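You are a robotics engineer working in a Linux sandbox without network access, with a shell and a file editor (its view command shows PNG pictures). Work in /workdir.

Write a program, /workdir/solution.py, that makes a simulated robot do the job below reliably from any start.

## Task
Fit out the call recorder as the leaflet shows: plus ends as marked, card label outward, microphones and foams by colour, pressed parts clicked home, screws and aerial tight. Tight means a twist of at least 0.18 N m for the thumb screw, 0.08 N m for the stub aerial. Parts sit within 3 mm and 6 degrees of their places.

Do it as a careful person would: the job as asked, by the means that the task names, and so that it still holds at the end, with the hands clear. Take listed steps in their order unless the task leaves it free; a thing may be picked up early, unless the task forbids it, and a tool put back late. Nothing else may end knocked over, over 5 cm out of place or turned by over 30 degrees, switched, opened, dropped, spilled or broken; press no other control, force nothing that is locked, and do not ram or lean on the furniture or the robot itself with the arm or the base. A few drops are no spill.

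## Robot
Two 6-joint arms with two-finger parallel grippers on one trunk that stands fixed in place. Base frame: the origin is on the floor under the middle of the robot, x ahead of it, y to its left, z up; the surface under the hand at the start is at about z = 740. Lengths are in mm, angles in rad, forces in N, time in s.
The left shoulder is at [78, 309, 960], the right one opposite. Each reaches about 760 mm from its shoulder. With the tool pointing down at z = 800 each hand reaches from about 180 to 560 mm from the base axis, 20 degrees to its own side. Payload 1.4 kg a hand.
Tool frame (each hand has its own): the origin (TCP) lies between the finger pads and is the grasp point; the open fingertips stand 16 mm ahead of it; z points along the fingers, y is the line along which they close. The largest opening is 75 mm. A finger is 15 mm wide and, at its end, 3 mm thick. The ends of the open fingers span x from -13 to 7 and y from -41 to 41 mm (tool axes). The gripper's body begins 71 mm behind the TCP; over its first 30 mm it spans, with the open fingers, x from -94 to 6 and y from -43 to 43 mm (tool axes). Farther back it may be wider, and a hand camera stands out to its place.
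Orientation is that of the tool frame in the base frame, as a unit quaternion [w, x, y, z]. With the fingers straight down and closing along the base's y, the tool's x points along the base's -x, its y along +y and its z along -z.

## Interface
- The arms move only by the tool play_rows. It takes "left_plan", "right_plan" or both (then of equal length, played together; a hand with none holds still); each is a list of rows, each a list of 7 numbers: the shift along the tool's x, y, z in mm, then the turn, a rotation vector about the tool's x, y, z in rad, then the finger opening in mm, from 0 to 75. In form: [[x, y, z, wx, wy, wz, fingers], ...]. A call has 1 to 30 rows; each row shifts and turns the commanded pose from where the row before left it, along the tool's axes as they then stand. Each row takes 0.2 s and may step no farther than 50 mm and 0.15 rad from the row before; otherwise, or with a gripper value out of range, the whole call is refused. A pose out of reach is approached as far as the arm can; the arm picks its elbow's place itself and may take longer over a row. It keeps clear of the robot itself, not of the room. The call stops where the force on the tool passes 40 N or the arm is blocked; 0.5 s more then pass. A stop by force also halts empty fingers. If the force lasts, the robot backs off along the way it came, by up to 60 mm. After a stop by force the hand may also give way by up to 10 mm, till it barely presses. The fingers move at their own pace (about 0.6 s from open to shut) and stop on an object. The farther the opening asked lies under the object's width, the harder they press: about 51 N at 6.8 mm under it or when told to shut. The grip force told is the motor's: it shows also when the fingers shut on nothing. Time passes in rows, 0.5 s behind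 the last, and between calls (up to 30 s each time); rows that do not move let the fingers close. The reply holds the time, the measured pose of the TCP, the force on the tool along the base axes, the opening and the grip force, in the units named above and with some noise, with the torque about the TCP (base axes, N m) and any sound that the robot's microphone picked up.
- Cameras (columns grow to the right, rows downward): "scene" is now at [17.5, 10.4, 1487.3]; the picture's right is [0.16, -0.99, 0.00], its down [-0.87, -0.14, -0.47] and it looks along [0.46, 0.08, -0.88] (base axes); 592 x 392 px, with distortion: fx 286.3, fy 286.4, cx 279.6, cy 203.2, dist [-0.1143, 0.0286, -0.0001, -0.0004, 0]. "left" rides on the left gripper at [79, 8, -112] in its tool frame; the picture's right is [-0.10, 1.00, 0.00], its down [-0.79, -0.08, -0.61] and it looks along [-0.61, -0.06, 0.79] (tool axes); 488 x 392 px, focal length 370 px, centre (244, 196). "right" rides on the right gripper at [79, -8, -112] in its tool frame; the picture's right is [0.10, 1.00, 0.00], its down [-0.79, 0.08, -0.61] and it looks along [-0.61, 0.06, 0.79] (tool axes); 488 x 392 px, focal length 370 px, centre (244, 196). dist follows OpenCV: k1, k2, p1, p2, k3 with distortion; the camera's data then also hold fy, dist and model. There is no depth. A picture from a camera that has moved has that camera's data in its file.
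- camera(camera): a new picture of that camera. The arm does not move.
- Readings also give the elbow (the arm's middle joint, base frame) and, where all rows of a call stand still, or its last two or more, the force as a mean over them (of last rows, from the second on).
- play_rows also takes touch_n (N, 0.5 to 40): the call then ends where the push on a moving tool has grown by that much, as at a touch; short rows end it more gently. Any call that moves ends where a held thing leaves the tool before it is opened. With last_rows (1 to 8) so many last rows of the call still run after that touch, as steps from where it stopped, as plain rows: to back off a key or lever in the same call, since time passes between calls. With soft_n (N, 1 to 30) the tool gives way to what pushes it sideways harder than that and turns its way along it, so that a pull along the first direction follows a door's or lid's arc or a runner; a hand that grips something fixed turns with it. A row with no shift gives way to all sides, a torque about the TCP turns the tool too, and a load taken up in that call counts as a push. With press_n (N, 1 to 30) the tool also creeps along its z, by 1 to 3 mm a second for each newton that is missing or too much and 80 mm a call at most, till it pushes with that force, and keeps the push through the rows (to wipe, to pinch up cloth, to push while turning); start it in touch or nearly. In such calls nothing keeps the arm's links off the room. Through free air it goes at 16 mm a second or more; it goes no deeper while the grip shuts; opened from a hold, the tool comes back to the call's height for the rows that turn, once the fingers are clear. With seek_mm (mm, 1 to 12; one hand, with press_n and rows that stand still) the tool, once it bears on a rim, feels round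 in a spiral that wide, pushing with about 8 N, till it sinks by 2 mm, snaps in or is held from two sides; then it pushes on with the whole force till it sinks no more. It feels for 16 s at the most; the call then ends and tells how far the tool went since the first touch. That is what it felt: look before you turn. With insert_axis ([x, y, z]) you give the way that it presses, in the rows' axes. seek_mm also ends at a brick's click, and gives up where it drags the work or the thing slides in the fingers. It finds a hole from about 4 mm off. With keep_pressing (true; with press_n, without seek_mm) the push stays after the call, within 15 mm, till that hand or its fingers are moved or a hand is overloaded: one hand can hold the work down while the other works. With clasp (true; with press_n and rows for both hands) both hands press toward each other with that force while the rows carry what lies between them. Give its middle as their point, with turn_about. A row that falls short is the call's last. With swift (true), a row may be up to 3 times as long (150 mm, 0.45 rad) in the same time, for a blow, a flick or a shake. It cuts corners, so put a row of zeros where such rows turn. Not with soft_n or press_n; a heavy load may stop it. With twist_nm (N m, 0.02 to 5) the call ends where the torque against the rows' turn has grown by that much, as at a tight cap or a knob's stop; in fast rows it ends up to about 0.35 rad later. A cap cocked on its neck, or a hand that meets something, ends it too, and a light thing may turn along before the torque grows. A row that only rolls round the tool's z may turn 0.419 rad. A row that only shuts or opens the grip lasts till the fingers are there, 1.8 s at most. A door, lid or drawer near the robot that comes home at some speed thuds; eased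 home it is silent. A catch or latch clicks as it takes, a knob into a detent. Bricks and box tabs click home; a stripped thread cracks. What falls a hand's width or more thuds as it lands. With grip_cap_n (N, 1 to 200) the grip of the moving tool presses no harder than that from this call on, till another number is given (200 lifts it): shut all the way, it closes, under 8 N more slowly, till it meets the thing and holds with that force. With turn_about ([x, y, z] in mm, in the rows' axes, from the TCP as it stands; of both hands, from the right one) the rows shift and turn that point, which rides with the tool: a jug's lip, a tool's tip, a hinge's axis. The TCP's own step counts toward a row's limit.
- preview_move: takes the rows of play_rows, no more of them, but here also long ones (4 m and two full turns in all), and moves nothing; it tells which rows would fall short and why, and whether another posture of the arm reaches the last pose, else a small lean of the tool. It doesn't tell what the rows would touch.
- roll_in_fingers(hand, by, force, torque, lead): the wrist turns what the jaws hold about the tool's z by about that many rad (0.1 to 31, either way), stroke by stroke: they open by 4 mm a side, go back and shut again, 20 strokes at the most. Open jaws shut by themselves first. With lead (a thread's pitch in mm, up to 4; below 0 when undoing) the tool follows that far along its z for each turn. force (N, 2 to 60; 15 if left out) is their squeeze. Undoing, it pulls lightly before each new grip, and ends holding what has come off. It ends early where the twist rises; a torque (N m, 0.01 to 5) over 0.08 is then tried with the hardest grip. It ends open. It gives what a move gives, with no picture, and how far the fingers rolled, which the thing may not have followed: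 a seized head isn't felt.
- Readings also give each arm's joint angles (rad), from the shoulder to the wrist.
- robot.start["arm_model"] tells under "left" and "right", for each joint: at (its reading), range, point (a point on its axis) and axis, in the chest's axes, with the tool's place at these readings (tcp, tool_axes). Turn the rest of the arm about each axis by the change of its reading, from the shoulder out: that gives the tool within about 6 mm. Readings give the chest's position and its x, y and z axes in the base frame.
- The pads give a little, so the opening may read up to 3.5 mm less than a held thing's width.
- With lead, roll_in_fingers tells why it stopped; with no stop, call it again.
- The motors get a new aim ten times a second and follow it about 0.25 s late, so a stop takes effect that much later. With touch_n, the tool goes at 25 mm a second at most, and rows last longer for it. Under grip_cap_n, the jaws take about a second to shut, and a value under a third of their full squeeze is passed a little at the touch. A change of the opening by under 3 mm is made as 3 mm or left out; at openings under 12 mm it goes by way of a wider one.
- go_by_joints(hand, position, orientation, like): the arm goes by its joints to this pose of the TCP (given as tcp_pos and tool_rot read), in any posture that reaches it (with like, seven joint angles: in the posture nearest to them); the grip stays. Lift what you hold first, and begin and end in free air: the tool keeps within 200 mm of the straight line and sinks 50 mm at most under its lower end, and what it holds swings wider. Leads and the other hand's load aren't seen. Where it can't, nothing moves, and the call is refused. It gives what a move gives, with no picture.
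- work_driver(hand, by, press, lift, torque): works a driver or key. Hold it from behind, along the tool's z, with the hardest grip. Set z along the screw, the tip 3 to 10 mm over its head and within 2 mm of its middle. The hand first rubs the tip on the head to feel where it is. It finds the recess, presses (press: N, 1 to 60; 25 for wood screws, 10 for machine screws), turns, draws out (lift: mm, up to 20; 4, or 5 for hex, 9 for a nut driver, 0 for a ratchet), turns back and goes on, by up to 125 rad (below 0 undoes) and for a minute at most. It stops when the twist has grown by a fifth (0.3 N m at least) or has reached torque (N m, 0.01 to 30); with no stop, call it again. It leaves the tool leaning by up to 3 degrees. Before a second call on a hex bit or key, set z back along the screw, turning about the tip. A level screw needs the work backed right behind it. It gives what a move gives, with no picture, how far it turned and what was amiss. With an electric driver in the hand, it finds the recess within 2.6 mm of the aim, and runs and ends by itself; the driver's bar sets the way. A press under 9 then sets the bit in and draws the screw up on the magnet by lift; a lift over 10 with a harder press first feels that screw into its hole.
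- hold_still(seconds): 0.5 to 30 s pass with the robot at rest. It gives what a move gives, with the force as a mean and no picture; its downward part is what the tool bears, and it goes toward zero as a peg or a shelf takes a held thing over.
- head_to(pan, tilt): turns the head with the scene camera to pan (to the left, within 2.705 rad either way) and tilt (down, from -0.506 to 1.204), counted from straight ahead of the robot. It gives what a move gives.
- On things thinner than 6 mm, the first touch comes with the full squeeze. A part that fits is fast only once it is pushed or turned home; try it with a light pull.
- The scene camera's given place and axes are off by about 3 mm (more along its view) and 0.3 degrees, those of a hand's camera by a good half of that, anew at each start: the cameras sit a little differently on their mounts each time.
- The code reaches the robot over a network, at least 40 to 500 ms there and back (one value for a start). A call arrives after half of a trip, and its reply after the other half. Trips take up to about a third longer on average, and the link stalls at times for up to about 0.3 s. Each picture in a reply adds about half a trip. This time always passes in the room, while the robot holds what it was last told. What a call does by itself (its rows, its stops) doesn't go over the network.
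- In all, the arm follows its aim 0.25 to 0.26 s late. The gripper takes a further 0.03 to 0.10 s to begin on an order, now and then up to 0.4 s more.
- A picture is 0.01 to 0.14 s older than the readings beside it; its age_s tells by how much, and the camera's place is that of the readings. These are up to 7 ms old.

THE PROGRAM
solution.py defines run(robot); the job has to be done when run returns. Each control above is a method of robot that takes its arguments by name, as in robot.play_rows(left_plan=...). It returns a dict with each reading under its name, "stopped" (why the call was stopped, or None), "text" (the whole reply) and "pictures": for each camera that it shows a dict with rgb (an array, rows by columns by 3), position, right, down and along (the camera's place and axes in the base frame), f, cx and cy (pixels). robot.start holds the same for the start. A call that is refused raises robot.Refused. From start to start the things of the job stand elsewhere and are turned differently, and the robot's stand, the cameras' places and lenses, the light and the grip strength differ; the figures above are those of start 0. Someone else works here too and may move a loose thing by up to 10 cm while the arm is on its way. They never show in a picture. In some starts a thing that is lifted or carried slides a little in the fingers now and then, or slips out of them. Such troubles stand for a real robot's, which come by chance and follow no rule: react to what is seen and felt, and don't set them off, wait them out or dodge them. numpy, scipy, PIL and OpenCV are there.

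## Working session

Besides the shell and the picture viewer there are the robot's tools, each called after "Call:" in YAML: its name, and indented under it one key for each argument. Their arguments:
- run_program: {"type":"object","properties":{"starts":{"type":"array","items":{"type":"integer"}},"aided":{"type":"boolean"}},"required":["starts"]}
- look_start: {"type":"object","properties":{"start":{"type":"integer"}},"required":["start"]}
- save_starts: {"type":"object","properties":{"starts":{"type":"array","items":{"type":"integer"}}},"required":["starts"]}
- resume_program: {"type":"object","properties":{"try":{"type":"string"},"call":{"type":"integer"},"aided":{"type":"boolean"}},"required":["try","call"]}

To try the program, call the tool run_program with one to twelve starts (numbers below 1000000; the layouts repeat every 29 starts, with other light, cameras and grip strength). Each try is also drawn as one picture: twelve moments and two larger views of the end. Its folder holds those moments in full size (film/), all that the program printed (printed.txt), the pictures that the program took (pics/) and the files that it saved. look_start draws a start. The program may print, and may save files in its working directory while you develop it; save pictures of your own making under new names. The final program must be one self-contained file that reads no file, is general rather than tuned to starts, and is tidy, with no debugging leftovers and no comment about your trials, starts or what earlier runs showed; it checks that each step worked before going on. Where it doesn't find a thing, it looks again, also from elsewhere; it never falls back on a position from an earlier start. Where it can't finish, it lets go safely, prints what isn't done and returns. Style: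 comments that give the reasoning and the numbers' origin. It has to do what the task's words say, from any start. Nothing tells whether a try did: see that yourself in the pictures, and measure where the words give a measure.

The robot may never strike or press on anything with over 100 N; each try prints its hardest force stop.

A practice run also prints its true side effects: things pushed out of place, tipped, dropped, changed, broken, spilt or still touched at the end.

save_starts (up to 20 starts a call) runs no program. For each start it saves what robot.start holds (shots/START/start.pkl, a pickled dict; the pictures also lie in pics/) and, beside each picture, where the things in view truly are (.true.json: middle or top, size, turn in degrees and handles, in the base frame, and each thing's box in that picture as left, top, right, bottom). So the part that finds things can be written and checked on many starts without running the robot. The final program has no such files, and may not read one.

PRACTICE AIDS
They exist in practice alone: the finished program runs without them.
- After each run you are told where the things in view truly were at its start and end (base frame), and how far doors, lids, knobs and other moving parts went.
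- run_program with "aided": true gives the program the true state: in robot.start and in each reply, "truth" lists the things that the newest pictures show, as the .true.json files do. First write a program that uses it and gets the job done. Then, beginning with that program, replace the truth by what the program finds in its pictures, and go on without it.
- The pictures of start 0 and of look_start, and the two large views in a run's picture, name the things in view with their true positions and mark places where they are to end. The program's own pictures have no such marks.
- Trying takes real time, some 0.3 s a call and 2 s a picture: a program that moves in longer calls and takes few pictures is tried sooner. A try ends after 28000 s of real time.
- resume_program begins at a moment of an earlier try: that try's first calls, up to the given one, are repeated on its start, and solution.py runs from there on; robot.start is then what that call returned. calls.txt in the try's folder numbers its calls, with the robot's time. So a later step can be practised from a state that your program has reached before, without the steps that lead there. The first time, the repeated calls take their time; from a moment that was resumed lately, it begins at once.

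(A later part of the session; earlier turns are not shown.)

```bash
cd /workdir && sed -n 1,290p dev/p8_job.py
```

```text
from p7_hands import *

# --------------------------------------------------------------------- job

class Place:
    """Where a part goes on its host. It first meets the host `entry` mm over that place,
    finds its way in from `capture` mm aside (along the host's x and y), and then rests `loose`
    mm over it till it is pushed (with `push` N at most) or turned (to `torque` N m)."""

    def __init__(self, name, parts, host, local, entry, capture, loose, push=0.0, clicks=False, torque=0.0):
        self.name, self.parts, self.host, self.local = name, parts, host, local
        self.entry, self.capture, self.loose = entry, capture * np.ones(2), loose
        self.push, self.clicks, self.torque = push, clicks, torque
        self.kind, self.part = parts[0].kind, None      # part: the one that is fitted here
        self.lead = self.kind.middle if self.kind is CELL else np.zeros(3)      # the point that is aimed
        self.misses = 0         # how often the held part has not gone in
        self.pushes = 0         # how often it has had the full push
        self.turned = 0.0       # how far it has been screwed in, in rad
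        self.felt = False       # whether it has clicked, or stopped the turning hand

    @property
    def pose(self):
        return self.host.pose @ self.local

    def goals(self):
        """Both ends of the drier are alike."""
        flips = (0, np.pi) if self.kind is DRIER else (0,)
        return [self.pose @ about(self.kind.middle, np.r_[0, 0, 0, a, 0, 0]) for a in flips]

    def miss(self, part):
        """How far a part is from here sideways and upward, and by what angle."""
        way = part.centre - apply(self.pose, self.kind.middle)
        if self.kind.turns:
            return norm(way[:2]), way[2], norm(gap(self.pose, part.pose)[3:])
        return norm(way[:2]), way[2], min(np.arccos(np.clip(goal[:3, 2] @ part.pose[:3, 2], -1, 1)) for goal in self.goals())

    def holds(self, part):
        """Whether a part rests in the mouth of this place."""
        aside, high, angle = self.miss(part)
        if self.kind.big:
            return aside < 4 and high < self.loose + 2 and angle < 0.04
        return aside < 6 + 10 * angle and -6 < high < self.loose + 5 and angle < 0.25


class Aim:
    """A held part on its way to a place, and how it is to be turned there."""

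    def __init__(self, stance, part, place):
        self.arm, self.part, self.place = stance.arm, part, place
        self.spin = inv(place.pose) @ stance.tool @ part.local
        self.lead = apply(inv(self.spin), place.lead)       # the aimed point, on the part

    @property
    def tip(self):
        """The aimed point, on the tool."""
        return apply(self.part.local, self.lead)

    @property
    def over(self):
        """Where that point is, counted from where it is to end."""
        return apply(self.part.pose, self.lead) - apply(self.place.pose @ self.spin, self.lead)

    def tool(self, height, aside=(0, 0)):
        return shift(*aside, height) @ self.place.pose @ self.spin @ inv(self.part.local)

    def trim(self, height, aside, within, **options):
        """Sets the part at this height, to `within` mm sideways."""
        kind = self.part.kind
        yaw = 0.005 if kind.big else 0.02 if kind.turns or kind is CELL else 0.2
        self.arm.trim(self.tip, self.tool(height, aside), (within, 1.8, 0.012 if kind.big else 0.03, yaw), **options)

    def poise(self, height, aside):
        """Sets the part so that a dip will bring it to the mouth at `aside`. Returns where it will truly come."""
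        drift, entry = self.arm.arc(self.tip)[0][:2], self.place.entry
        self.trim(height, aside - drift * (height - entry), max(0.35 * self.place.capture.min(), 0.4), drift=drift)
        return self.over[:2] + drift * (self.over[2] - entry)

    def dip(self, height):
        self.arm.dip(self.tip, self.over[2] - height)

    def probe(self, height):
        """Whether the part gets down to this height. On a rim, the dip presses with some 3 N."""
        for _ in range(2):
            if self.over[2] > height:
                self.dip(height - 4.5)
        return self.over[2] < height


class Job(Hands):
    """Fits out the recorder."""

    def __init__(self, robot):
        super().__init__(robot)
        w = self.world
        # In the leaflet's order. A push fit takes 25 N at most.
        self.places = [Place("cell", w.cells, w.case, shift(*xy, 22) @ turn(HALF * Y) @ shift(-CELL.middle), 18, 2, 8, 32, True)
                       for xy in CRADLES]
        self.places += [Place("card", [w.card], w.case, shift(*SLOT, FLOOR), 12.6, (4, 0.8), 5, 32, True),
                        Place("drier", [w.drier], w.case, shift(*RING, FLOOR), 9, 1.2, 0, 8),
                        Place("lid", [w.lid], w.case, shift(0, BOSSES[0][1], RIM - 6), 6, 1.2, 0, 12)]
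        self.places += [Place("thumb screw", w.screws, w.lid, shift(x, 0, 0), 23, 1.6, 5.7, torque=0.18) for x, _ in BOSSES]
        self.places += [Place("aerial", [w.aerial], w.case, shift(*STUD, DECK), 9, 1.4, 3, torque=0.08)]
        self.places += [Place(c + " microphone", [w.microphones[c]], w.case, shift(*xy, DECK - 12), 12, 1.8, 2, 32, True)
                        for c, xy in SOCKETS.items()]
        self.places += [Place(c + " foam", [w.foams[c]], w.case, shift(*xy, 69), 24, 2.2, 1.5, 32, True) for c, xy in SOCKETS.items()]

    # ---------------------------------------------------------- planning
    def puts(self, part, goals, keys):
        """Of the (arm, grip) in `keys`, those that can put a part at a goal, with their costs."""
        obstacles, out = self.planner.obstacles([part]), {}
        for arm, grip in keys:
            costs = [s.cost for goal in goals for s in self.planner.stances(arm, part, goal, grip, obstacles, placing=True)]
            if costs:
                out[arm, grip] = min(costs)
        return out

    def direct(self, part, place, takes):
        """(cost, stance) of the best way to take a part and fit it in one go, or None.
        A screw's head is too short to be swivelled into line by the pads."""
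        puts = self.puts(part, place.goals(), [key for key, s in takes.items() if s.grip.fits and not (s.swivel and part.kind is SCREW)])
        return min(((takes[key].cost + cost, takes[key]) for key, cost in puts.items()), key=lambda t: t[0], default=None)

    def stops(self, part, tilts, avoid=()):
        """Poses on the table, at these tilts, where a part may be laid down for a while; best first, with their costs."""
        world, kind = self.world, part.kind
        obstacles, reach = self.planner.obstacles([part], extra=avoid), min(kind.size, 60)
        spots = np.mgrid[280:580:40, -440:441:40, TABLE:TABLE + 1].reshape(3, -1).T
        room = obstacles.distances(np.c_[spots + 12 * Z, np.full(len(spots), reach)], far=60, table=False)
        room = np.minimum(room, world.inside(spots) - reach - 40)       # round things may roll
        far = np.max([np.linalg.norm((spots - arm.foot[:3, 3])[:, :2], axis=1) for arm in world.arms], 0)
        cost = np.maximum(far - 480, 0) / 60 + 30 / np.maximum(room, 1)
        for k, tilt in itertools.product([k for k in np.argsort(cost) if room[k] > 12], tilts):
            lying = turn(tilt * Y) @ shift(-kind.middle)
            lying[2, 3] -= apply(lying, kind.mesh.points)[:, 2].min()
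            for yaw in np.arange(8) * np.pi / 4 if tilt or kind.turns else [0]:
                pose = shift(spots[k]) @ turn(yaw * Z) @ lying
                balls = moved(pose, kind.balls)
                if not kind.big or min(obstacles.clearance(balls, table=False), world.inside(balls).min() - 20) > 15:
                    yield cost[k], pose

    def relay(self, part, takes, place=None, avoid=()):
        """Lays a part down elsewhere, if can be where it can then be taken straight to its place."""
        planner, obstacles = self.planner, self.planner.obstacles([part])
        ends = self.puts(part, place.goals(), [(a, g) for a in self.world.arms for g in GRIPS[part.kind] if g.fits]) if place else {}
        starts, finals, options = sorted(takes, key=lambda key: takes[key].cost), sorted(ends, key=ends.get), []
        tilts = {part.kind.tilts[0], min(part.kind.tilts, key=lambda tilt: abs(np.cos(tilt) - part.pose[2, 2]))}
        for cost, pose in itertools.islice(self.stops(part, tilts, avoid), 300):
            puts = ((takes[a, g], s) for a, g in starts[:20] for s in planner.stances(a, part, pose, g, obstacles, placing=True))
            for take, put in itertools.islice(puts, 1):
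                onward = (s.cost + ends[a, g] for a, g in finals for s in planner.stances(a, part, pose, g, obstacles)[:1])
                options.append((cost + take.cost + put.cost + min(itertools.islice(onward, 4), default=100 * bool(place)), take, pose))
            if sum(o[0] < 100 for o in options) > 12 or len(options) > 80:
                break
        if not options:
            return self.drag(part)
        _, stance, pose = min(options, key=lambda o: o[0])
        log("relay", part.name, stance.arm.name, round(_, 1), pose[:3, 3], pose[:3, 2])
        self.lift(part, stance)
        self.set_down(stance.arm, pose)

    def put_aside(self, arm):
        """Lays down whatever a hand holds: as it rests, or else aslant, so that it tips over the last bit."""
        body = self.world.held(arm)
        for tilt in body.kind.tilts + ([-0.15, 0.15] if body.kind.big else [1.2, 1.9, 0.8, 2.3, 0.4, 2.7]):
            for _, pose in itertools.islice(self.stops(body, [tilt]), 300):
                if self.placing(arm, [pose]):
                    return self.set_down(arm, pose)
        raise Trouble(f"there is nowhere to put the {body.name}")

    def fetch(self, parts, place):
        """Takes one of these parts in a grip that will fit it, or brings one nearer to that."""
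        takes = {p: self.planner.takes(p) for p in parts}
        plans = [(*plan, p) for p in parts for plan in [self.direct(p, place, takes[p])] if plan]
        if plans:
            cost, stance, part = min(plans, key=lambda plan: plan[0])
            log("=====", place.name, part.name, stance.arm.name, round(cost, 1), stance.tool[:3, 2], truth_line(part))
            place.misses, place.pushes, place.turned, place.felt = 0, 0, 0.0, False
            return self.lift(part, stance)
        part = max(parts, key=lambda p: len(takes[p]))
        if part is self.world.card:
            return self.place_case()
        return self.relay(part, takes[part], place) if takes[part] else self.drag(part)

    # ------------------------------------------------------------ the case
    def awkwardness(self, pose):
        """What speaks against working on the case at this pose: each place has to be
        in reach of an upright hand, best of the one on whose side its part lies."""
        world, cost = self.world, 0.0
        feet = np.array([arm.foot[:2, 3] for arm in world.arms])
        for place in self.places:
            if place.part is None:
                local = place.local if place.host is world.case else self.places[6].local @ place.local
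                far = np.linalg.norm(apply(pose @ local, place.lead)[:2] - feet, axis=1)
                near = np.linalg.norm(np.mean([p.centre[:2] for p in place.parts], 0) - feet, axis=1).argmin()
                limit = 470 if place.torque else 490
                cost += max(far.min() - limit, 0) / 3 + np.clip(far[near] - limit, 0, 60) / 150
        return cost

    def card_cost(self, pose, takes):
        """The card can't be laid down, so with the case at this pose one of its `takes` has to fit it."""
        goal, trunk = pose @ self.places[4].local, Obstacles(TRUNK)
        return min((0.4 * (take.cost + put.cost) - 2 for (arm, grip), take in takes.items() for put in
                    self.planner.stances(arm, self.world.card, goal, grip, trunk, placing=True)), default=20 * bool(takes))

    def place_case(self):
        """One step toward having the case within reach. Returns whether it is there."""
        world, planner, case = self.world, self.planner, self.world.case
        small = [b for b in world.known() if not b.kind.big and not b.rides(case) and b.parent is None]
        large = planner.obstacles([case] + small + [b for b in world.known() if b.rides(case)])
        corners = np.array([(x, y, 0) for x in (-115, 115) for y in (-81, 81)])
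        rim = np.array([(*(a + (b - a) * t)[:2], 8, 3) for a, b in zip(corners[[0, 1, 3, 2]], corners[[1, 3, 2, 0]])
                        for t in np.arange(0, 1, 0.1)])

        def outlook(pose):
            own = Obstacles([slab((-115, 115), (-81, 81), (0, 60))])
            blocking = [b for b in small if own.clearance(moved(inv(pose) @ b.pose, b.kind.balls), table=False) < 22]
            return self.awkwardness(pose), large.clearance(moved(pose, rim), far=70, table=False), blocking

        options = []
        for x, y, yaw in np.mgrid[310:480:20, -200:201:25, 0:6.28:np.pi / 12].reshape(3, -1).T:
            pose = shift(x, y, TABLE) @ turn(yaw * Z)
            if world.inside(apply(pose, corners)).min() > 25 and self.awkwardness(pose) < 5:
                cost, room, blocking = outlook(pose)
                if room > 14:
                    options.append((cost + 20 / room + 1.2 * len(blocking) + 1, len(options), pose, blocking))
        cards = planner.takes(world.card) if world.card.known and not world.card.fitted else {}
        staying = self.awkwardness(case.pose) + self.card_cost(case.pose, cards)
        log("case: staying", staying, "best", [round(o[0], 1) for o in sorted(options)[:3]])
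        if not options or staying < min(options)[0] + 1:
            return True
        takes, best = planner.takes(case), None
        for cost, _, pose, blocking in sorted(options)[:200]:
            if best and cost > best[0] - 1.5:
                break
            cost += self.card_cost(pose, cards)
            obstacles = planner.obstacles([case] + blocking)
            for (arm, grip), take in sorted(takes.items(), key=lambda t: t[1].cost)[:12]:
                for put in planner.stances(arm, case, pose, grip, obstacles, placing=True)[:1]:
                    total = cost + 0.4 * (take.cost + put.cost)
                    if best is None or total < best[0]:
                        best = total, take, pose, blocking
        if staying < (best[0] - 1.5 if best else 8):
            return True
        if best is None:
            self.drag(case)
            return False
        _, take, pose, blocking = best
        log("case to", pose[:2, 3], yaw_of(pose), take.arm.name, take.grip.width, take.tool[:3, 2], [b.name for b in blocking])
        if blocking:
            self.relay(blocking[0], planner.takes(blocking[0]), avoid=[(pose @ shift(0, 0, 25), np.array([125, 91, 25]), False)])
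        else:
            self.lift(case, take)
            self.set_down(take.arm, pose)
        return False

    # ------------------------------------------------------------- fitting
    def line_up(self, aim):
        """Brings the held part over its place, and looks at both."""
        world, arm, part, place = self.world, aim.arm, aim.part, aim.place
        hosts = [world.case] + [place.host] * (place.host is not world.case)
        # The lid comes down a little away from the deck, whose top is 12 mm over the rim.
        # The card is looked at beside its slot, which looks like its edge.
        clear, away = {LID: (12, 3), CARD: (place.entry, 16)}.get(part.kind, (place.entry, 0))
        shy = -away * world.case.pose[:2, 1]
        self.park(world.other(arm))
        self.travel(arm, arm.solve(aim.tool(clear + 30, shy), 0.03))
        self.look(arm, *hosts, part)
        if not (self.gripping(arm, part) and world.case.sure):
            raise Trouble(f"the {part.name} or the case is not where it was")
        shy *= part is world.lid
        self.glide(arm, aim.tool(clear + 14, shy), 8, 0)
        self.glide(arm, aim.tool(clear + 6, shy), 3)
        self.look(arm, *hosts, *[part] * (part is not world.card), slid=1.5)
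        log("in hand", gap(inv(self.grips[arm].pose), part.local), errs(world, [*hosts, part]))

    def feel(self, aim, depth):
        """Hops till the held part sinks `depth` mm into the mouth of its place. The pictures leave some doubt of
        where that is: each hop goes for the likeliest spot, and one that fails makes those round it unlikely."""
        world, arm, part, place = self.world, aim.arm, aim.part, aim.place
        point, height = apply(part.pose, aim.lead), place.entry + (3 if part is world.lid else 4.5)
        A = (part.motion(point) - place.host.motion(point))[:2]
        doubt, spots = 2 * A @ world.belief.cov @ A.T + np.eye(2), square(41) * 6
        chance = np.exp(-0.5 * (spots @ np.linalg.inv(doubt) * spots).sum(1)) + 0.01
        mouth = place.host.pose[:2, :2] / place.capture
        near = np.linalg.norm((spots[:, None] - spots) @ mouth, axis=-1) < 1
        for _ in range(2 if part.kind.soft else 12):
            if part is world.lid and aim.over[2] > 11:
                shy = -3 * world.case.pose[:2, 1]
                aim.trim(17, shy, 1.2, tries=4)
                self.glide(arm, aim.tool(8.5, shy), 3)
```

```bash
cd /workdir && sed -n 291,533p dev/p8_job.py
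```

```text
            aside = aim.poise(height, spots[(near @ chance * (1 - 0.002 * (spots ** 2).sum(1))).argmax()])
            if part.kind.soft:
                # A foam that meets the rim slides in the light grip, which only a picture tells.
                aim.dip(place.entry - 2)
                self.glide(arm, aim.tool(place.entry - 10, aside), 2)
                self.look(arm, part, slid=2, guesses=[shift(0, 0, place.entry - aim.over[2]) @ part.pose])
            sunk = aim.over[2] < place.entry - depth if part.kind.soft else aim.probe(place.entry - depth)
            log("hop", aside @ place.host.pose[:2, :2], "->", aim.over @ place.host.pose[:3, :3], arm.reply[arm.name + "_force"], np.sqrt(np.diag(doubt)))
            if sunk:
                return (aside + aim.over[:2]) / 2
            chance[np.linalg.norm((spots - aside) @ mouth, axis=1) < 1] *= 0.15
            aim.dip(height)
        place.misses += 2 * part.kind.soft      # it has slid as far as the fingers allow
        raise Trouble(f"the {part.name} did not find its way in")

    def thread(self, aim):
        """Starts the card in its slot, which is only 0.6 mm longer and 1 mm wider than it. It goes in aslant, its
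        low corner 5 mm short of one end; then it is drawn to that end and set upright. Returns where the slot is."""
        arm, card, place = aim.arm, aim.part, aim.place
        way = np.sign(aim.spin[0, 2]) * place.pose[:3, 0]
        aim.spin = shift(-5 * np.sign(aim.spin[0, 2]) * X) @ aim.spin
        # A touch on the slot's wall tells how far the card stands out of the fingers.
        aim.poise(place.entry + 4.5, 3.4 * place.pose[:2, 1])
        aim.dip(place.entry - 6)
        log("touch", aim.over @ place.pose[:3, :3], arm.reply[arm.name + "_force"])
        if -3 < aim.over[2] - place.entry < 5:
            card.local = inv(arm.pose) @ shift(0, 0, place.entry - aim.over[2]) @ card.pose
        aim.dip(place.entry + 4.5)
        self.feel(aim, 2)
        over, arm.load, arm.load_at = aim.over, 1.5 * way, aim.tip
        self.glide(arm, aim.tool(over[2] + 0.5, (over + (6.5 - over @ way) * way)[:2]), 2, 1)
        log("drawn", aim.over @ place.pose[:3, :3], arm.reply[arm.name + "_force"])
        aim.spin = np.eye(4)
        self.glide(arm, aim.tool(over[2] - 2.5, (aim.over + way)[:2]), 2, 1)
        log("upright", aim.over @ place.pose[:3, :3], arm.reply[arm.name + "_force"])
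        arm.load = 0.5 * way
        return aim.over[:2]

    def seat(self, arm, place):
        """Lowers the held part into the mouth of its place. Returns the stance."""
        part = self.world.held(arm)
        # At 0.22 rad, the card's slanted length just passes the slot.
        stance = self.placing(arm, [place.pose @ turn(a * Y) for a in (-0.22, 0.22)] if part.kind is CARD else place.goals())
        place.misses += 1
        if stance is None:
            place.misses += 3
            raise Trouble(f"the {part.name} lies badly in the hand")
        aim = Aim(stance, part, place)
        self.line_up(aim)
        aside = self.thread(aim) if part.kind is CARD else self.feel(aim, min(4.5, (place.entry - place.loose) / 2))
        self.glide(arm, aim.tool(place.loose - 4, aside), 3)
        log("glided", aim.over, arm.reply[arm.name + "_force"])
        if aim.over[2] > place.loose + 2.5 and "snap" not in arm.heard:
            self.press(arm, aim.tip, 6)
        if (aim.over[2] > place.loose + 3.5 or norm(aim.over[:2]) > 9) and "snap" not in arm.heard:
            raise Trouble(f"the {part.name} did not go down into its place")
        return stance

    def press(self, arm, tip, most):
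        """Pushes straight down at `tip`, harder and harder, till there is a click."""
        start, arm.load = arm.pose, np.zeros(3)
        for force in np.linspace(0, most, 1 + int(np.ceil(most / 6)))[1:]:
            q = arm.solve(shift(0, 0, (arm.pose - start)[2, 3]) @ start, 0.02)
            q = arm.q.copy() if q is None else q
            arm.bear(tip, q, force + np.array([-4, -2, -1, 0, 0]))
            log("bear", force, (arm.pose - start)[:3, 3], arm.reply[arm.name + "_force"], arm.reply["stopped"], self.peek(arm))
            if arm.reply["stopped"] or "snap" in arm.heard:
                break
        arm.bear(tip, arm.q.copy(), force * np.array([0.6, 0.3, 0, 0]))

    def peek(self, arm):  # DEV
        pass  # DEV

    def press_home(self, arm, place, tip=None):
        self.press(arm, apply(self.world.held(arm).local, place.lead) if tip is None else tip, place.push)
        place.pushes += 1
        place.felt |= "snap" in arm.heard

    def tamp(self, part, place):
        """Pushes a foam down with the fingertips on its top; in a grip it would pinch the microphone."""
        grip, obstacles = Grip(shift(0, 0, part.kind.length) @ DOWN @ shift(-FINGERTIP), 0), self.planner.obstacles([part])
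        stance = min((s for arm in self.world.arms for s in self.planner.stances(arm, part, part.pose, grip, obstacles)),
                     key=lambda s: s.cost, default=None)
        if stance is None:
            raise Trouble(f"the hand can't stand over the {part.name}")
        self.hover(stance, part)
        stance = self.follow_up(part, stance)
        arm, arm.grip, arm.heard = stance.arm, 8, ""
        self.glide(arm, stance.raised(7), 6)
        arm.trim(FINGERTIP, stance.raised(7), (1.2, 3, 0.03, 0.2), 5)
        self.glide(arm, stance.tool, 4, 0)
        self.press_home(arm, place, FINGERTIP)
        part.put(place.pose, (1, 1, 3, 0.03, 0.03, 0), place.host)
        self.draw_back(arm, part)

    def sweep(self, arm, part, pose, grip):
        """The longest run of stances, 15 degrees apart, through which a hand can turn clockwise."""
        stances = sorted(self.planner.stances(arm, part, pose, grip, self.planner.obstacles([part])),
                         key=lambda s: -arm.solve(s.tool)[5])
        breaks = [k + 1 for k, (a, b) in enumerate(zip(stances, stances[1:])) if norm(gap(a.tool, b.tool)[3:]) > 0.3]
        return max(np.split(np.array(stances, object), breaks), key=len)

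    def tighten(self, part, place):
        """Turns a screw or the aerial, stroke by stroke, till it is tight. Both have a pitch of 1 mm."""
        def due():
            return shift(0, 0, max(place.loose - place.turned / (2 * np.pi), 0)) @ place.pose

        part.put(due(), (0.7, 0.7, 1.5, 0.02, 0.02, 0), place.host)
        run = max((self.sweep(arm, part, part.pose, grip) for arm in self.world.arms
                   for grip in GRIPS[part.kind] if grip.pose[2, 2] < -0.99), key=len)
        if len(run) < 4:
            raise Trouble(f"there is no room to turn the {part.name}")
        arm, grip, opening = run[0].arm, run[0].grip, min(s.opening for s in run)
        first, axis = inv(part.pose) @ run[0].tool, inv(grip.pose)[:3, 3]
        self.approach(part, run[0])
        if not place.holds(part):
            raise Trouble(f"the {part.name} is not in its thread")
        # A stroke has to fit into one call. The pads slip at some 0.013 N m for each newton
        # of grip; they are set to slip at about twice the twist asked, which spares the thread.
        span, squeeze, stiff = min((len(run) - 1) * np.pi / 12, 3.9), 10 + 90 * place.torque, 0
        log("strokes of", span, arm.name, opening, truth_line(part))
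        for stroke in range(int(2 * np.pi * (place.loose + 2) / span) + 5):
            path = [arm.solve(due() @ first @ about(axis, np.r_[0, 0, 0, 0, 0, a]), 0.02) for a in np.arange(0, span, 0.132)]
            path = [q for q in path if q is not None]
            self.go(arm, [q for q in path[::-1] if q[5] > arm.q[5]] or path[:1], 1)
            arm.trim(GRASP, arm.frames(path[0])[-1], (1.2, 2, 0.03, 0.1), 4)
            self.shut(part, run[0], squeeze)
            arm.load, arm.load_at = -3 * Z, GRASP       # a light push starts the thread
            arm.follow(path, 0)
            stop, twist = arm.reply["stopped"] or "", abs(arm.reply[arm.name + "_torque"][2])
            place.turned += abs(path[0][5] - arm.q[5])
            astray = norm((apply(arm.pose, axis) - place.pose[:3, 3])[:2])
            log(" stroke", stroke, round(twist, 2), round(place.turned, 1), gap(arm.frames(path[-1])[-1], arm.pose), arm.reply[arm.name + "_force"], arm.width, stop)
            self.relax(arm)
            arm.set_grip(opening, grip_cap_n=200)
            if astray > 15 or (stop and "left the tool" not in stop):
                raise Trouble(stop or f"the {part.name} does not turn true")
            # The joints' friction adds up to 0.08 N m to the reading. So the twist has to be felt
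            # twice, and more often if it comes before the thread can have run down.
            if twist > place.torque + 0.08:
                stiff += 1
            elif stop or twist > 0.11:
                squeeze *= 1.15     # the pads slip too soon
            if stiff >= (2 if place.turned > 5 * place.loose else 4):
                place.felt = True
                break
        part.put(due(), (0.7, 0.7, 1.5, 0.02, 0.02, 0), place.host)
        self.draw_back(arm, part)

    def fit(self, arm, place):
        """Sets the held part into its place, and presses it home if the hand stands upright."""
        part, arm.heard = self.world.held(arm), ""
        stance = self.seat(arm, place)
        if place.push and not part.kind.soft and arm.pose[2, 2] < -0.95:
            self.press_home(arm, place)
        place.felt |= "snap" in arm.heard
        self.let_go(arm, stance.opening, place.host)

    def finish(self, part, place):
        """Brings home a part that rests in the mouth of its place."""
        if place.torque:
            return self.tighten(part, place)
        if part.kind.soft:
            return self.tamp(part, place)
        upright = [s for s in self.planner.takes(part).values() if s.tool[2, 2] < -0.95 and s.grip.fits]
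        if not upright:
            raise Trouble(f"the hand can't stand over the {part.name}")
        stance = self.approach(part, min(upright, key=lambda s: s.cost + 30 * s.tool[2, 2]))
        self.take(part, stance)
        self.press_home(stance.arm, place)
        self.let_go(stance.arm, stance.opening, place.host)

    def check(self, part, place):
        """Counts a part as fitted if it has clicked, or is tight and looks so. Where only the pictures can tell, they must have
        shown it within narrower bounds; a part that should have clicked must also have had the full push twice."""
        aside, high, angle = place.miss(part)
        if place.felt:
            home = place.clicks or (aside < 6 and -6 < high < 3 and angle < 0.2)
        else:
            home = (part.sure and aside < 3 and -4 < high < 2.5 and angle < (0.025 if part.kind.big else 0.11)
                    and not place.torque and place.pushes >= 2 * place.clicks)
        log("check", part.name, home, place.felt, place.pushes, part.sure, np.array([aside, high, angle]), truth_line(part), truth_line(self.world.case))
        place.felt &= home
        if home:
            part.put(part.pose if part.kind.big else place.pose, np.repeat([0.3, 0.002], 3), place.host)
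            part.sure = part.fitted = True
            place.part = part

    def advance(self, place):
        """One step toward having a part fitted at this place. Returns whether it is."""
        world = self.world
        self.locate()
        arm = next((a for a in world.arms if world.held(a)), None)
        parts = [p for p in place.parts if p.known and not p.fitted]
        if not (parts and world.case.known):
            raise Trouble(f"no {place.name} or no case is to be seen")
        part = world.held(arm) if arm else next((p for p in parts if place.holds(p)), None)
        if arm and (part not in parts or (place.misses > 2 and part is not world.card)):
            self.put_aside(arm)         # a new grip may do better, but a card can't be taken off the table
        elif arm:
            self.fit(arm, place)
            self.check(part, place)
        elif part:
            self.finish(part, place)
            self.check(part, place)
        elif self.awkwardness(world.case.pose) < 8 or self.place_case():
            self.fetch(parts, place)
        return place.part is not None

    def persist(self, step, tries):
        """Repeats a step till it tells that it is done."""
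        troubled = False
        for _ in range(tries):
            try:
                if troubled:
                    self.recover()
                troubled = False
                if step():
                    return True
            except (Trouble, self.robot.Refused) as trouble:
                print("Trying again:", trouble)
                troubled = True
        return False

    def tidy(self):
        """Empties both hands and takes them out of the way."""
        self.recover()
        for arm in self.world.arms:
            if self.world.held(arm):
                self.put_aside(arm)
            self.park(arm)
        return True

    def work(self):
        self.survey()
        self.persist(lambda: self.locate() or self.place_case(), 12)
        # Each step builds on those before it, so the work ends at one that can't be done.
        for place in self.places:
            if not self.persist(lambda: self.advance(place), 24):
                break
        self.persist(self.tidy, 4)
        undone = [place.name for place in self.places if place.part is None]
        print("Not fitted: " + ", ".join(undone) if undone else "The recorder is fitted out.")
```

```bash
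cd /workdir && cat dev/p3_vision.py
```

```text
from p2_models import *

# ------------------------------------------------------------------ vision
# Things are found by drawing their models into a picture and moving them till
# the drawn edges lie on the picture's edges.
# Brightness and two colour differences; colour weighs more as shading spares it.
OPPONENT = np.float32([[0.33, 0.34, 0.33], [0.9, -0.9, 0], [0.4, 0.4, -0.8]])


class View:
    """A picture as a pinhole camera at `pose` (x right, y down, z along) sees it."""

    def __init__(self, rgb, f, centre, pose):
        self.rgb, self.f, self.centre, self.pose = rgb, f, np.array(centre, float), pose
        self.size = np.array(rgb.shape[1::-1])
        self.raw, self.tones = rgb, rgb @ OPPONENT.T
        self.robot = []     # (mesh, pose in the camera's frame) of robot parts in view
        self.blind = np.zeros(rgb.shape[:2], np.uint8)      # pixels that tell nothing
        self.table = self.blind == 0                        # pixels with the table behind them

    def develop(self, gain):
        self.rgb = self.raw * gain
        self.tones = self.rgb @ OPPONENT.T

    def pixels(self, local):
        return self.f * local[..., :2] / np.maximum(local[..., 2:], 1.0) + self.centre

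    def project(self, points):
        return self.pixels(apply(inv(self.pose), points))

    def rays(self, uv):
        uv = (np.asarray(uv, float) - self.centre) / self.f
        return np.concatenate([uv, np.ones_like(uv[..., :1])], -1) @ self.pose[:3, :3].T

    def at_height(self, uv, z):
        d = self.rays(uv)
        return self.pose[:3, 3] + d * (z - self.pose[2, 3]) / np.minimum(d[..., 2:], -1e-3)

    def window(self, mesh, pose, margin):
        """Corners of the part of the picture that holds this mesh."""
        uv = self.project(apply(pose, mesh.points))
        low = np.clip(uv.min(0) - margin, 0, self.size - 2).astype(int)
        return low, np.clip(uv.max(0) + margin + 1, low + 2, self.size).astype(int)


class Drawing:
    """What a view would show of items = [(mesh, pose), ...] and the robot.
    owner is the item's index, -1 for the table and -2 for the robot."""

    def __init__(self, view, items, window=None):
        self.low, high = window or (np.zeros(2, int), view.size)
        shape = tuple((high - self.low)[::-1])
        self.f = view.f
        self.centre = view.centre - self.low
        self.near = np.zeros(shape, np.float32)     # 1 / depth
        self.owner = np.full(shape, -1, np.int16)
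        self.rgb = np.empty(shape + (3,), np.float32)
        self.rgb[:] = PAINTS[MAT]
        self.paint = np.full(shape, MAT, np.uint8)
        self.up = view.pose[2, :3]
        back = inv(view.pose)
        for k, (mesh, pose) in enumerate(items):
            self.add(mesh, back @ pose, k)
        for mesh, local in view.robot:
            self.add(mesh, local, -2)

    def add(self, mesh, local, owner):
        P = apply(local, mesh.points)
        N = mesh.normal @ local[:3, :3].T
        first = mesh.start[:-1]
        away = (N * P[first]).sum(1)
        uv = self.f * P[:, :2] / np.maximum(P[:, 2:], 5.0) + self.centre
        size = self.near.shape[::-1]
        low = np.clip(np.floor(np.minimum.reduceat(uv, first)), 0, size).astype(int)
        high = np.clip(np.ceil(np.maximum.reduceat(uv, first)) + 1, 0, size).astype(int)
        shown = (away < -1e-3) & (high > low).all(1) & (np.minimum.reduceat(P[:, 2], first) > 5)
        colour = PAINTS[mesh.colour] * (0.64 + 0.36 * N @ self.up)[:, None]    # the light comes from above
        for k in np.flatnonzero(shown):
            (u0, v0), (u1, v1) = low[k], high[k]
            mask = np.zeros((v1 - v0, u1 - u0), np.uint8)
            corners = (uv[mesh.start[k]:mesh.start[k + 1]] - low[k]) * 16
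            cv2.fillConvexPoly(mask, np.rint(corners).astype(np.int32), 1, shift=4)
            a, b, c = N[k] / away[k]
            near = ((np.arange(u0, u1) - self.centre[0]) * (a / self.f)
                    + ((np.arange(v0, v1) - self.centre[1]) * (b / self.f) + c)[:, None])
            near = np.minimum(near, 1 / P[mesh.start[k]:mesh.start[k + 1], 2].min())
            area = np.s_[v0:v1, u0:u1]
            wins = (mask > 0) & (near > self.near[area])
            self.near[area][wins] = near[wins]
            self.owner[area][wins] = owner
            self.rgb[area][wins] = colour[k]
            self.paint[area][wins] = mesh.colour[k]

    def read(self, layer, uv):
        return pixel(layer, uv - self.low)


def pixel(image, uv):
    uv = np.clip(np.rint(uv).astype(int), 0, np.array(image.shape[1::-1]) - 1)
    return image[uv[..., 1], uv[..., 0]]


def sample(image, uv):
    uv = uv.astype(np.float32)
    return cv2.remap(image, uv[..., 0], uv[..., 1], cv2.INTER_LINEAR, borderMode=cv2.BORDER_REPLICATE)


def likeness(seen, wanted, level, shiny):
    """0..1: how well colour steps `seen` match the steps `wanted` where the picture has the
    brightness `level`. Steel mirrors the room, so at its `shiny` edges any step will do."""
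    size, due = np.linalg.norm(seen, axis=-1), np.linalg.norm(wanted, axis=-1)
    cos = np.where(shiny, 0.9, (seen * wanted).sum(-1) / (size * due + 1e-6))
    strong = size ** 2 / (size ** 2 + (0.16 * due + 0.03 * level + 2) ** 2)
    return strong * np.maximum(cos, 0) ** 2


class Outline:
    """Points on the edges of items[index] that a view should show, each with
    the colour step that is to be expected across it."""

    def __init__(self, view, items, index, margin=12, most=450):
        self.view = view
        mesh, pose = items[index]
        local = inv(view.pose) @ pose
        P = apply(local, mesh.points)
        front = (mesh.normal @ local[:3, :3].T * P[mesh.start[:-1]]).sum(1) < 0
        a, b = front[mesh.sides].T
        shown = ((a != b) | (mesh.sharp & a)) & (P[mesh.edge, 2].min(1) > 10)
        ends, uv = mesh.edge[shown], view.pixels(P)
        span = uv[ends[:, 1]] - uv[ends[:, 0]]
        length = np.clip(np.linalg.norm(span, axis=1), mesh.stub, 600) + 1e-6
        total = np.r_[0, np.cumsum(length)]
        along = np.arange(0.7, total[-1], np.clip(total[-1] / 1500, 1.5, 3))
        k = np.searchsorted(total, along) - 1
        share = ((along - total[k]) / length[k])[:, None]
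        self.normal = unit(span[k]) @ [[0, 1], [-1, 0]]
        self.shiny = (mesh.colour[mesh.sides[shown][k]] == STEEL).all(1)
        self.points = (1 - share) * mesh.points[ends[k, 0]] + share * mesh.points[ends[k, 1]]
        seen = apply(local, self.points)
        self.uv = view.pixels(seen)

        drawing = Drawing(view, items, view.window(mesh, pose, margin + 4))
        across = self.uv[:, None] + self.normal[:, None] * np.array([-1.6, 1.6])[:, None]
        tones = drawing.read(drawing.rgb, across) @ OPPONENT.T
        # Shade can undo a small step in brightness, so there the colour counts the more.
        self.stress = np.ones((len(tones), 3), np.float32)
        self.stress[:, 0] = np.clip(np.abs(tones[:, 1, 0] - tones[:, 0, 0]) / (0.42 * tones[..., 0].mean(1)), 0.45, 1) ** 2
        self.step = (tones[:, 1] - tones[:, 0]) * self.stress
        self.stress[self.shiny], self.step[self.shiny] = 1, (40, 0, 0)
        owner = drawing.read(drawing.owner, across)
        hidden = cv2.dilate((drawing.owner == -2).astype(np.uint8), np.ones((5, 5), np.uint8))
        keep = np.flatnonzero(
            (drawing.read(drawing.near, across).min(1) * (seen[:, 2] - 2.5) < 1) & (owner == index).any(1)
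            & (np.linalg.norm(self.step, axis=1) > 12) & (drawing.read(hidden, self.uv) == 0)
            & ((self.uv > 3) & (self.uv < view.size - 4)).all(1) & (pixel(view.blind, self.uv) == 0))
        if len(keep) > most:
            keep = keep[np.linspace(0, len(keep) - 1, most).astype(int)]
        for name in ("shiny", "normal", "points", "uv", "step", "stress"):
            setattr(self, name, getattr(self, name)[keep])
        self.count = len(keep)

    def slide(self, reach, best=3):
        """The likeliest shifts in the picture, within `reach` px, of the outline as a whole."""
        pick = np.s_[::max(1, self.count // 160)]
        stride = 1.0 if reach <= 10 else 2.0
        line = np.arange(-reach, reach + 0.1, stride)
        shifts = np.stack(np.meshgrid(line, line), -1).reshape(-1, 2)
        soft = cv2.GaussianBlur(self.view.tones, (0, 0), 0.6 * stride)
        at = self.uv[pick] + shifts[:, None]
        a, b = (sample(soft, at + s * stride * self.normal[pick]) for s in (-1.1, 1.1))
        score = likeness((b - a) * self.stress[pick], self.step[pick], (a + b)[..., 0] / 2 * self.stress[pick, 0], self.shiny[pick])
        score = score.mean(1).reshape(len(line), -1)
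        peaks = np.flatnonzero(score >= cv2.dilate(score, np.ones((5, 5), np.uint8)))
        peaks = peaks[np.argsort(-score.ravel()[peaks])[:best]]
        return [(float(score.ravel()[k]), shifts[k]) for k in peaks]

    def search(self, reach):
        """Finds up to four edges across each point, to a fraction of a pixel."""
        s = np.arange(-reach - 1.5, reach + 1.6, 0.5)
        at = self.uv[:, None] + self.normal[:, None] * s[:, None]
        side = self.normal[:, None, ::-1] * (0.8, -0.8)
        line = sum(sample(self.view.tones, at + k * side) for k in (-1, 0, 1)) / 3 * self.stress[:, None]
        steps, s = line[:, 4:] - line[:, :-4], s[2:-2]
        shiny = self.shiny[:, None]
        rise = np.where(shiny, np.linalg.norm(steps, axis=-1), (steps * unit(self.step)[:, None]).sum(-1))
        left, mid, right = rise[:, :-2], rise[:, 1:-1], rise[:, 2:]
        quality = likeness(steps, self.step[:, None], line[:, 2:-2, 0], shiny)[:, 1:-1] * ((mid >= left) & (mid > right))
        exact = s[1:-1] + 0.25 * (right - left) / np.maximum(2 * mid - left - right, 1e-6)
        top = np.argsort(-quality, axis=1)[:, :4]
        self.quality = np.take_along_axis(quality, top, 1)
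        self.found = np.clip(np.take_along_axis(exact, top, 1), -reach - 1, reach + 1)

    def offsets(self, local):
        return ((self.view.pixels(apply(local, self.points)) - self.uv) * self.normal).sum(1)

    def match(self, offsets, blur):
        """Each point's miss in px and its weight, taking edges within about `blur` px."""
        miss = offsets[:, None] - self.found
        w = self.quality * np.exp(-0.5 * (miss / blur) ** 2)
        total = w.sum(1) + 1e-9
        return (w * miss).sum(1) / total, total / (total + 0.25)

    def support(self, offsets):
        """The share of the outline that lies on a fitting edge."""
        miss = offsets[:, None] - self.found
        return float((self.quality * np.exp(-0.5 * (miss / 1.1) ** 2)).max(1).mean())


STEPS = np.diag(np.repeat([1e-3, 1e-5], 3))       # for derivatives by differences


def settle(outline, place, x, prior, blurs):
    """Least squares on edges. place(x) is the outline's pose in the camera's
    frame; x is drawn toward zero with the information matrix `prior`.
    Returns x, the outline's support and the information that it adds."""
    for k, blur in enumerate(blurs):
        now = outline.offsets(place(x))
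        if k % 3 == 0:
            J = np.array([(outline.offsets(place(x + d)) - now) / d.sum() for d in STEPS]).T
        miss, weight = outline.match(now, blur)
        # Neighbouring points err together, so each counts for less than its own 0.3 px.
        weight = weight / (1.0 + blur ** 2)
        H = J.T @ (J * weight[:, None])
        x = x - np.linalg.solve(H + prior, J.T @ (weight * miss) + prior @ x)
    return x, outline.support(outline.offsets(place(x))), H


WIDE = (3.5, 3, 2.5, 2, 1.6, 1.3, 1, 1, 0.8)
NARROW = (1.5, 1.2, 1, 0.8, 0.7, 0.7)


def fit(view, moving, others, centre, cov):
    """Moves the first of the items `moving` about `centre` onto the picture's edges, given
    the covariance of that motion; the rest ride on it. Returns as settle()
    does, and the number of the outline's points; or None."""
    pose, back = moving[0][1], inv(view.pose)
    prior = np.linalg.inv(cov)

    def place(x):
        return back @ about(centre, x) @ pose

    def outline(x, margin=12):
        return Outline(view, [(mesh, about(centre, x) @ T) for mesh, T in moving] + others, 0, margin)

    first = outline(np.zeros(6))
    if first.count < 12:
        return None
    # First the outline is slid about as a whole, also turned a little round the line of sight.
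    middle = apply(pose, first.points).mean(0)
    J = np.array([(view.project(apply(about(centre, d), middle)) - view.project(middle)) / 1e-4
                  for d in np.eye(6) * 1e-4]).T
    reach = int(np.clip(3 * np.sqrt(np.linalg.eigvalsh(J @ cov @ J.T)[-1]), 4, 48))
    gain = cov @ J.T @ np.linalg.inv(J @ cov @ J.T + np.eye(2) * 0.25)
    ray = np.r_[0, 0, 0, unit(middle - view.pose[:3, 3])]
    roll = cov @ ray / np.sqrt(ray @ cov @ ray)
    roll -= gain @ J @ roll
    starts = []
    for k in (0, -1.3, 1.3) if abs(roll @ ray) * norm(first.uv.std(0)) > 2.5 else (0,):
        shape = outline(k * roll) if k else first
        if shape.count >= 12:
            starts += [(score * np.exp(-0.01 * (x @ prior @ x)), x) for score, d in shape.slide(reach, 2)
                       for x in [k * roll + gain @ d]]
    starts.sort(key=lambda s: -s[0])
    best = None
    for score, x in starts[:3]:
        if score < 0.75 * starts[0][0]:
            break
        for blurs, span in ((WIDE, 7), (WIDE[3:], 4), (NARROW, 3))[int(reach <= 8):]:
            shape = outline(x, span)
            if shape.count < 12:
                break
            shape.search(span)
            x, support, H = settle(shape, place, x, prior, blurs)
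        else:
            if best is None or support > best[1]:
                best = x, support, H, shape.count
    return best


def misfit(rgb, paint, blur=0.06):
    """How badly a paint explains each pixel. Shade dims a paint; gloss, and
    blur by about the share `blur`, mix the colour of table or wood into it."""
    own, mat = PAINTS[paint], PAINTS[MAT]
    share, spread, mixed = {MAT: (0.95, 0.13, 0), WOOD: (0.9, 0.17, 0), WHITE: (0.85, 0.15, 0.03)}.get(paint, (0.78, 0.2, blur))
    ways = np.array([own * spread, mat * (mixed + 0.02), (PAINTS[WOOD] - mat) * mixed * 1.5])
    cov = ways.T @ ways + np.eye(3) * 3.5 ** 2
    d = (rgb - (share * own + mixed * mat)) @ np.linalg.cholesky(np.linalg.inv(cov)).astype(np.float32)
    return np.log1p(np.minimum(np.einsum("...i,...i", d, d), 50) / 3) + np.float32(np.log(np.linalg.det(cov) / 2e5) / 6)


class Clues:
    """For each pixel, how much better a paint explains it than the things
    that are known already. This finds things anywhere, to a few mm."""

    def __init__(self, view, items, play):
        self.view, self.play = view, np.ones((2 * play + 1,) * 2, np.uint8)
        smooth = cv2.GaussianBlur(view.rgb, (0, 0), 0.5)
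        blur = 0.04 + 0.035 * (view.pose[2, 3] - TABLE) / view.f        # it grows with the size of a pixel
        self.costs = np.array([misfit(smooth, paint, blur) for paint in range(len(PAINTS))])
        self.rest = self.costs[MAT].copy()
        self.near = np.zeros_like(self.rest)
        self.open = (view.blind == 0) & view.table
        self.explain(items)

    def explain(self, items, window=None):
        """Takes known things into account; they may be drawn `play` px off."""
        drawing = Drawing(self.view, items, window)
        (u, v), (h, w) = drawing.low, drawing.near.shape
        area = np.s_[v:v + h, u:u + w]
        for paint in np.unique(drawing.paint):
            there = cv2.dilate((drawing.paint == paint).astype(np.uint8), self.play) > 0
            np.minimum(self.rest[area], self.costs[paint][area], out=self.rest[area], where=there)
        self.near[area] = np.maximum(self.near[area], drawing.near)
        # The leaflet shows pictures of the very things that are looked for.
        covered = (drawing.owner == -2) | np.isin(drawing.owner, [k for k, (m, _) in enumerate(items) if m is LEAFLET.mesh])
        self.open[area] &= cv2.dilate(covered.astype(np.uint8), np.ones((7, 7), np.uint8)) == 0

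    def copy(self):
        twin = copy.copy(self)
        twin.rest, twin.near, twin.open = self.rest.copy(), self.near.copy(), self.open.copy()
        return twin

    def maps(self, kind):
        paints, index = np.unique(kind.dots[2], return_inverse=True)
        return (self.rest - self.costs[paints]) * self.open, index

    def weigh(self, kind, maps, attitude, centres, stride=1):
        """The clues under a thing in this attitude at each of `centres`: their sum
        over its whole area, as a mean, and the share of that area that is in sight."""
        (layers, index), view = maps, self.view
        back = inv(view.pose)
        R = (back @ attitude)[:3, :3]
        centres = apply(back, centres).astype(np.float32)
        area = np.maximum(-unit(centres) @ (kind.dots[1][::stride] @ R.T).T, 0).astype(np.float32)
        used = area.any(0)
        area, P = area[:, used], centres[:, None] + ((kind.dots[0][::stride][used] - kind.middle) @ R.T).astype(np.float32)
        u, v = (np.rint(P[..., i] / np.maximum(P[..., 2], 1) * view.f + view.centre[i]).astype(np.int32) for i in (0, 1))
        at = np.clip(v, 0, view.size[1] - 1) * view.size[0] + np.clip(u, 0, view.size[0] - 1)
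        shown = area * ((u >= 0) & (u < view.size[0]) & (v >= 0) & (v < view.size[1])
                        & self.open.take(at) & (self.near.take(at) * (P[..., 2] - 9) < 1))
        whole = area.sum(1) + 1e-6
        total = (shown * layers.take(at + index[::stride][used] * self.rest.size)).sum(1)
        return total * stride, total / whole, shown.sum(1) / whole
```

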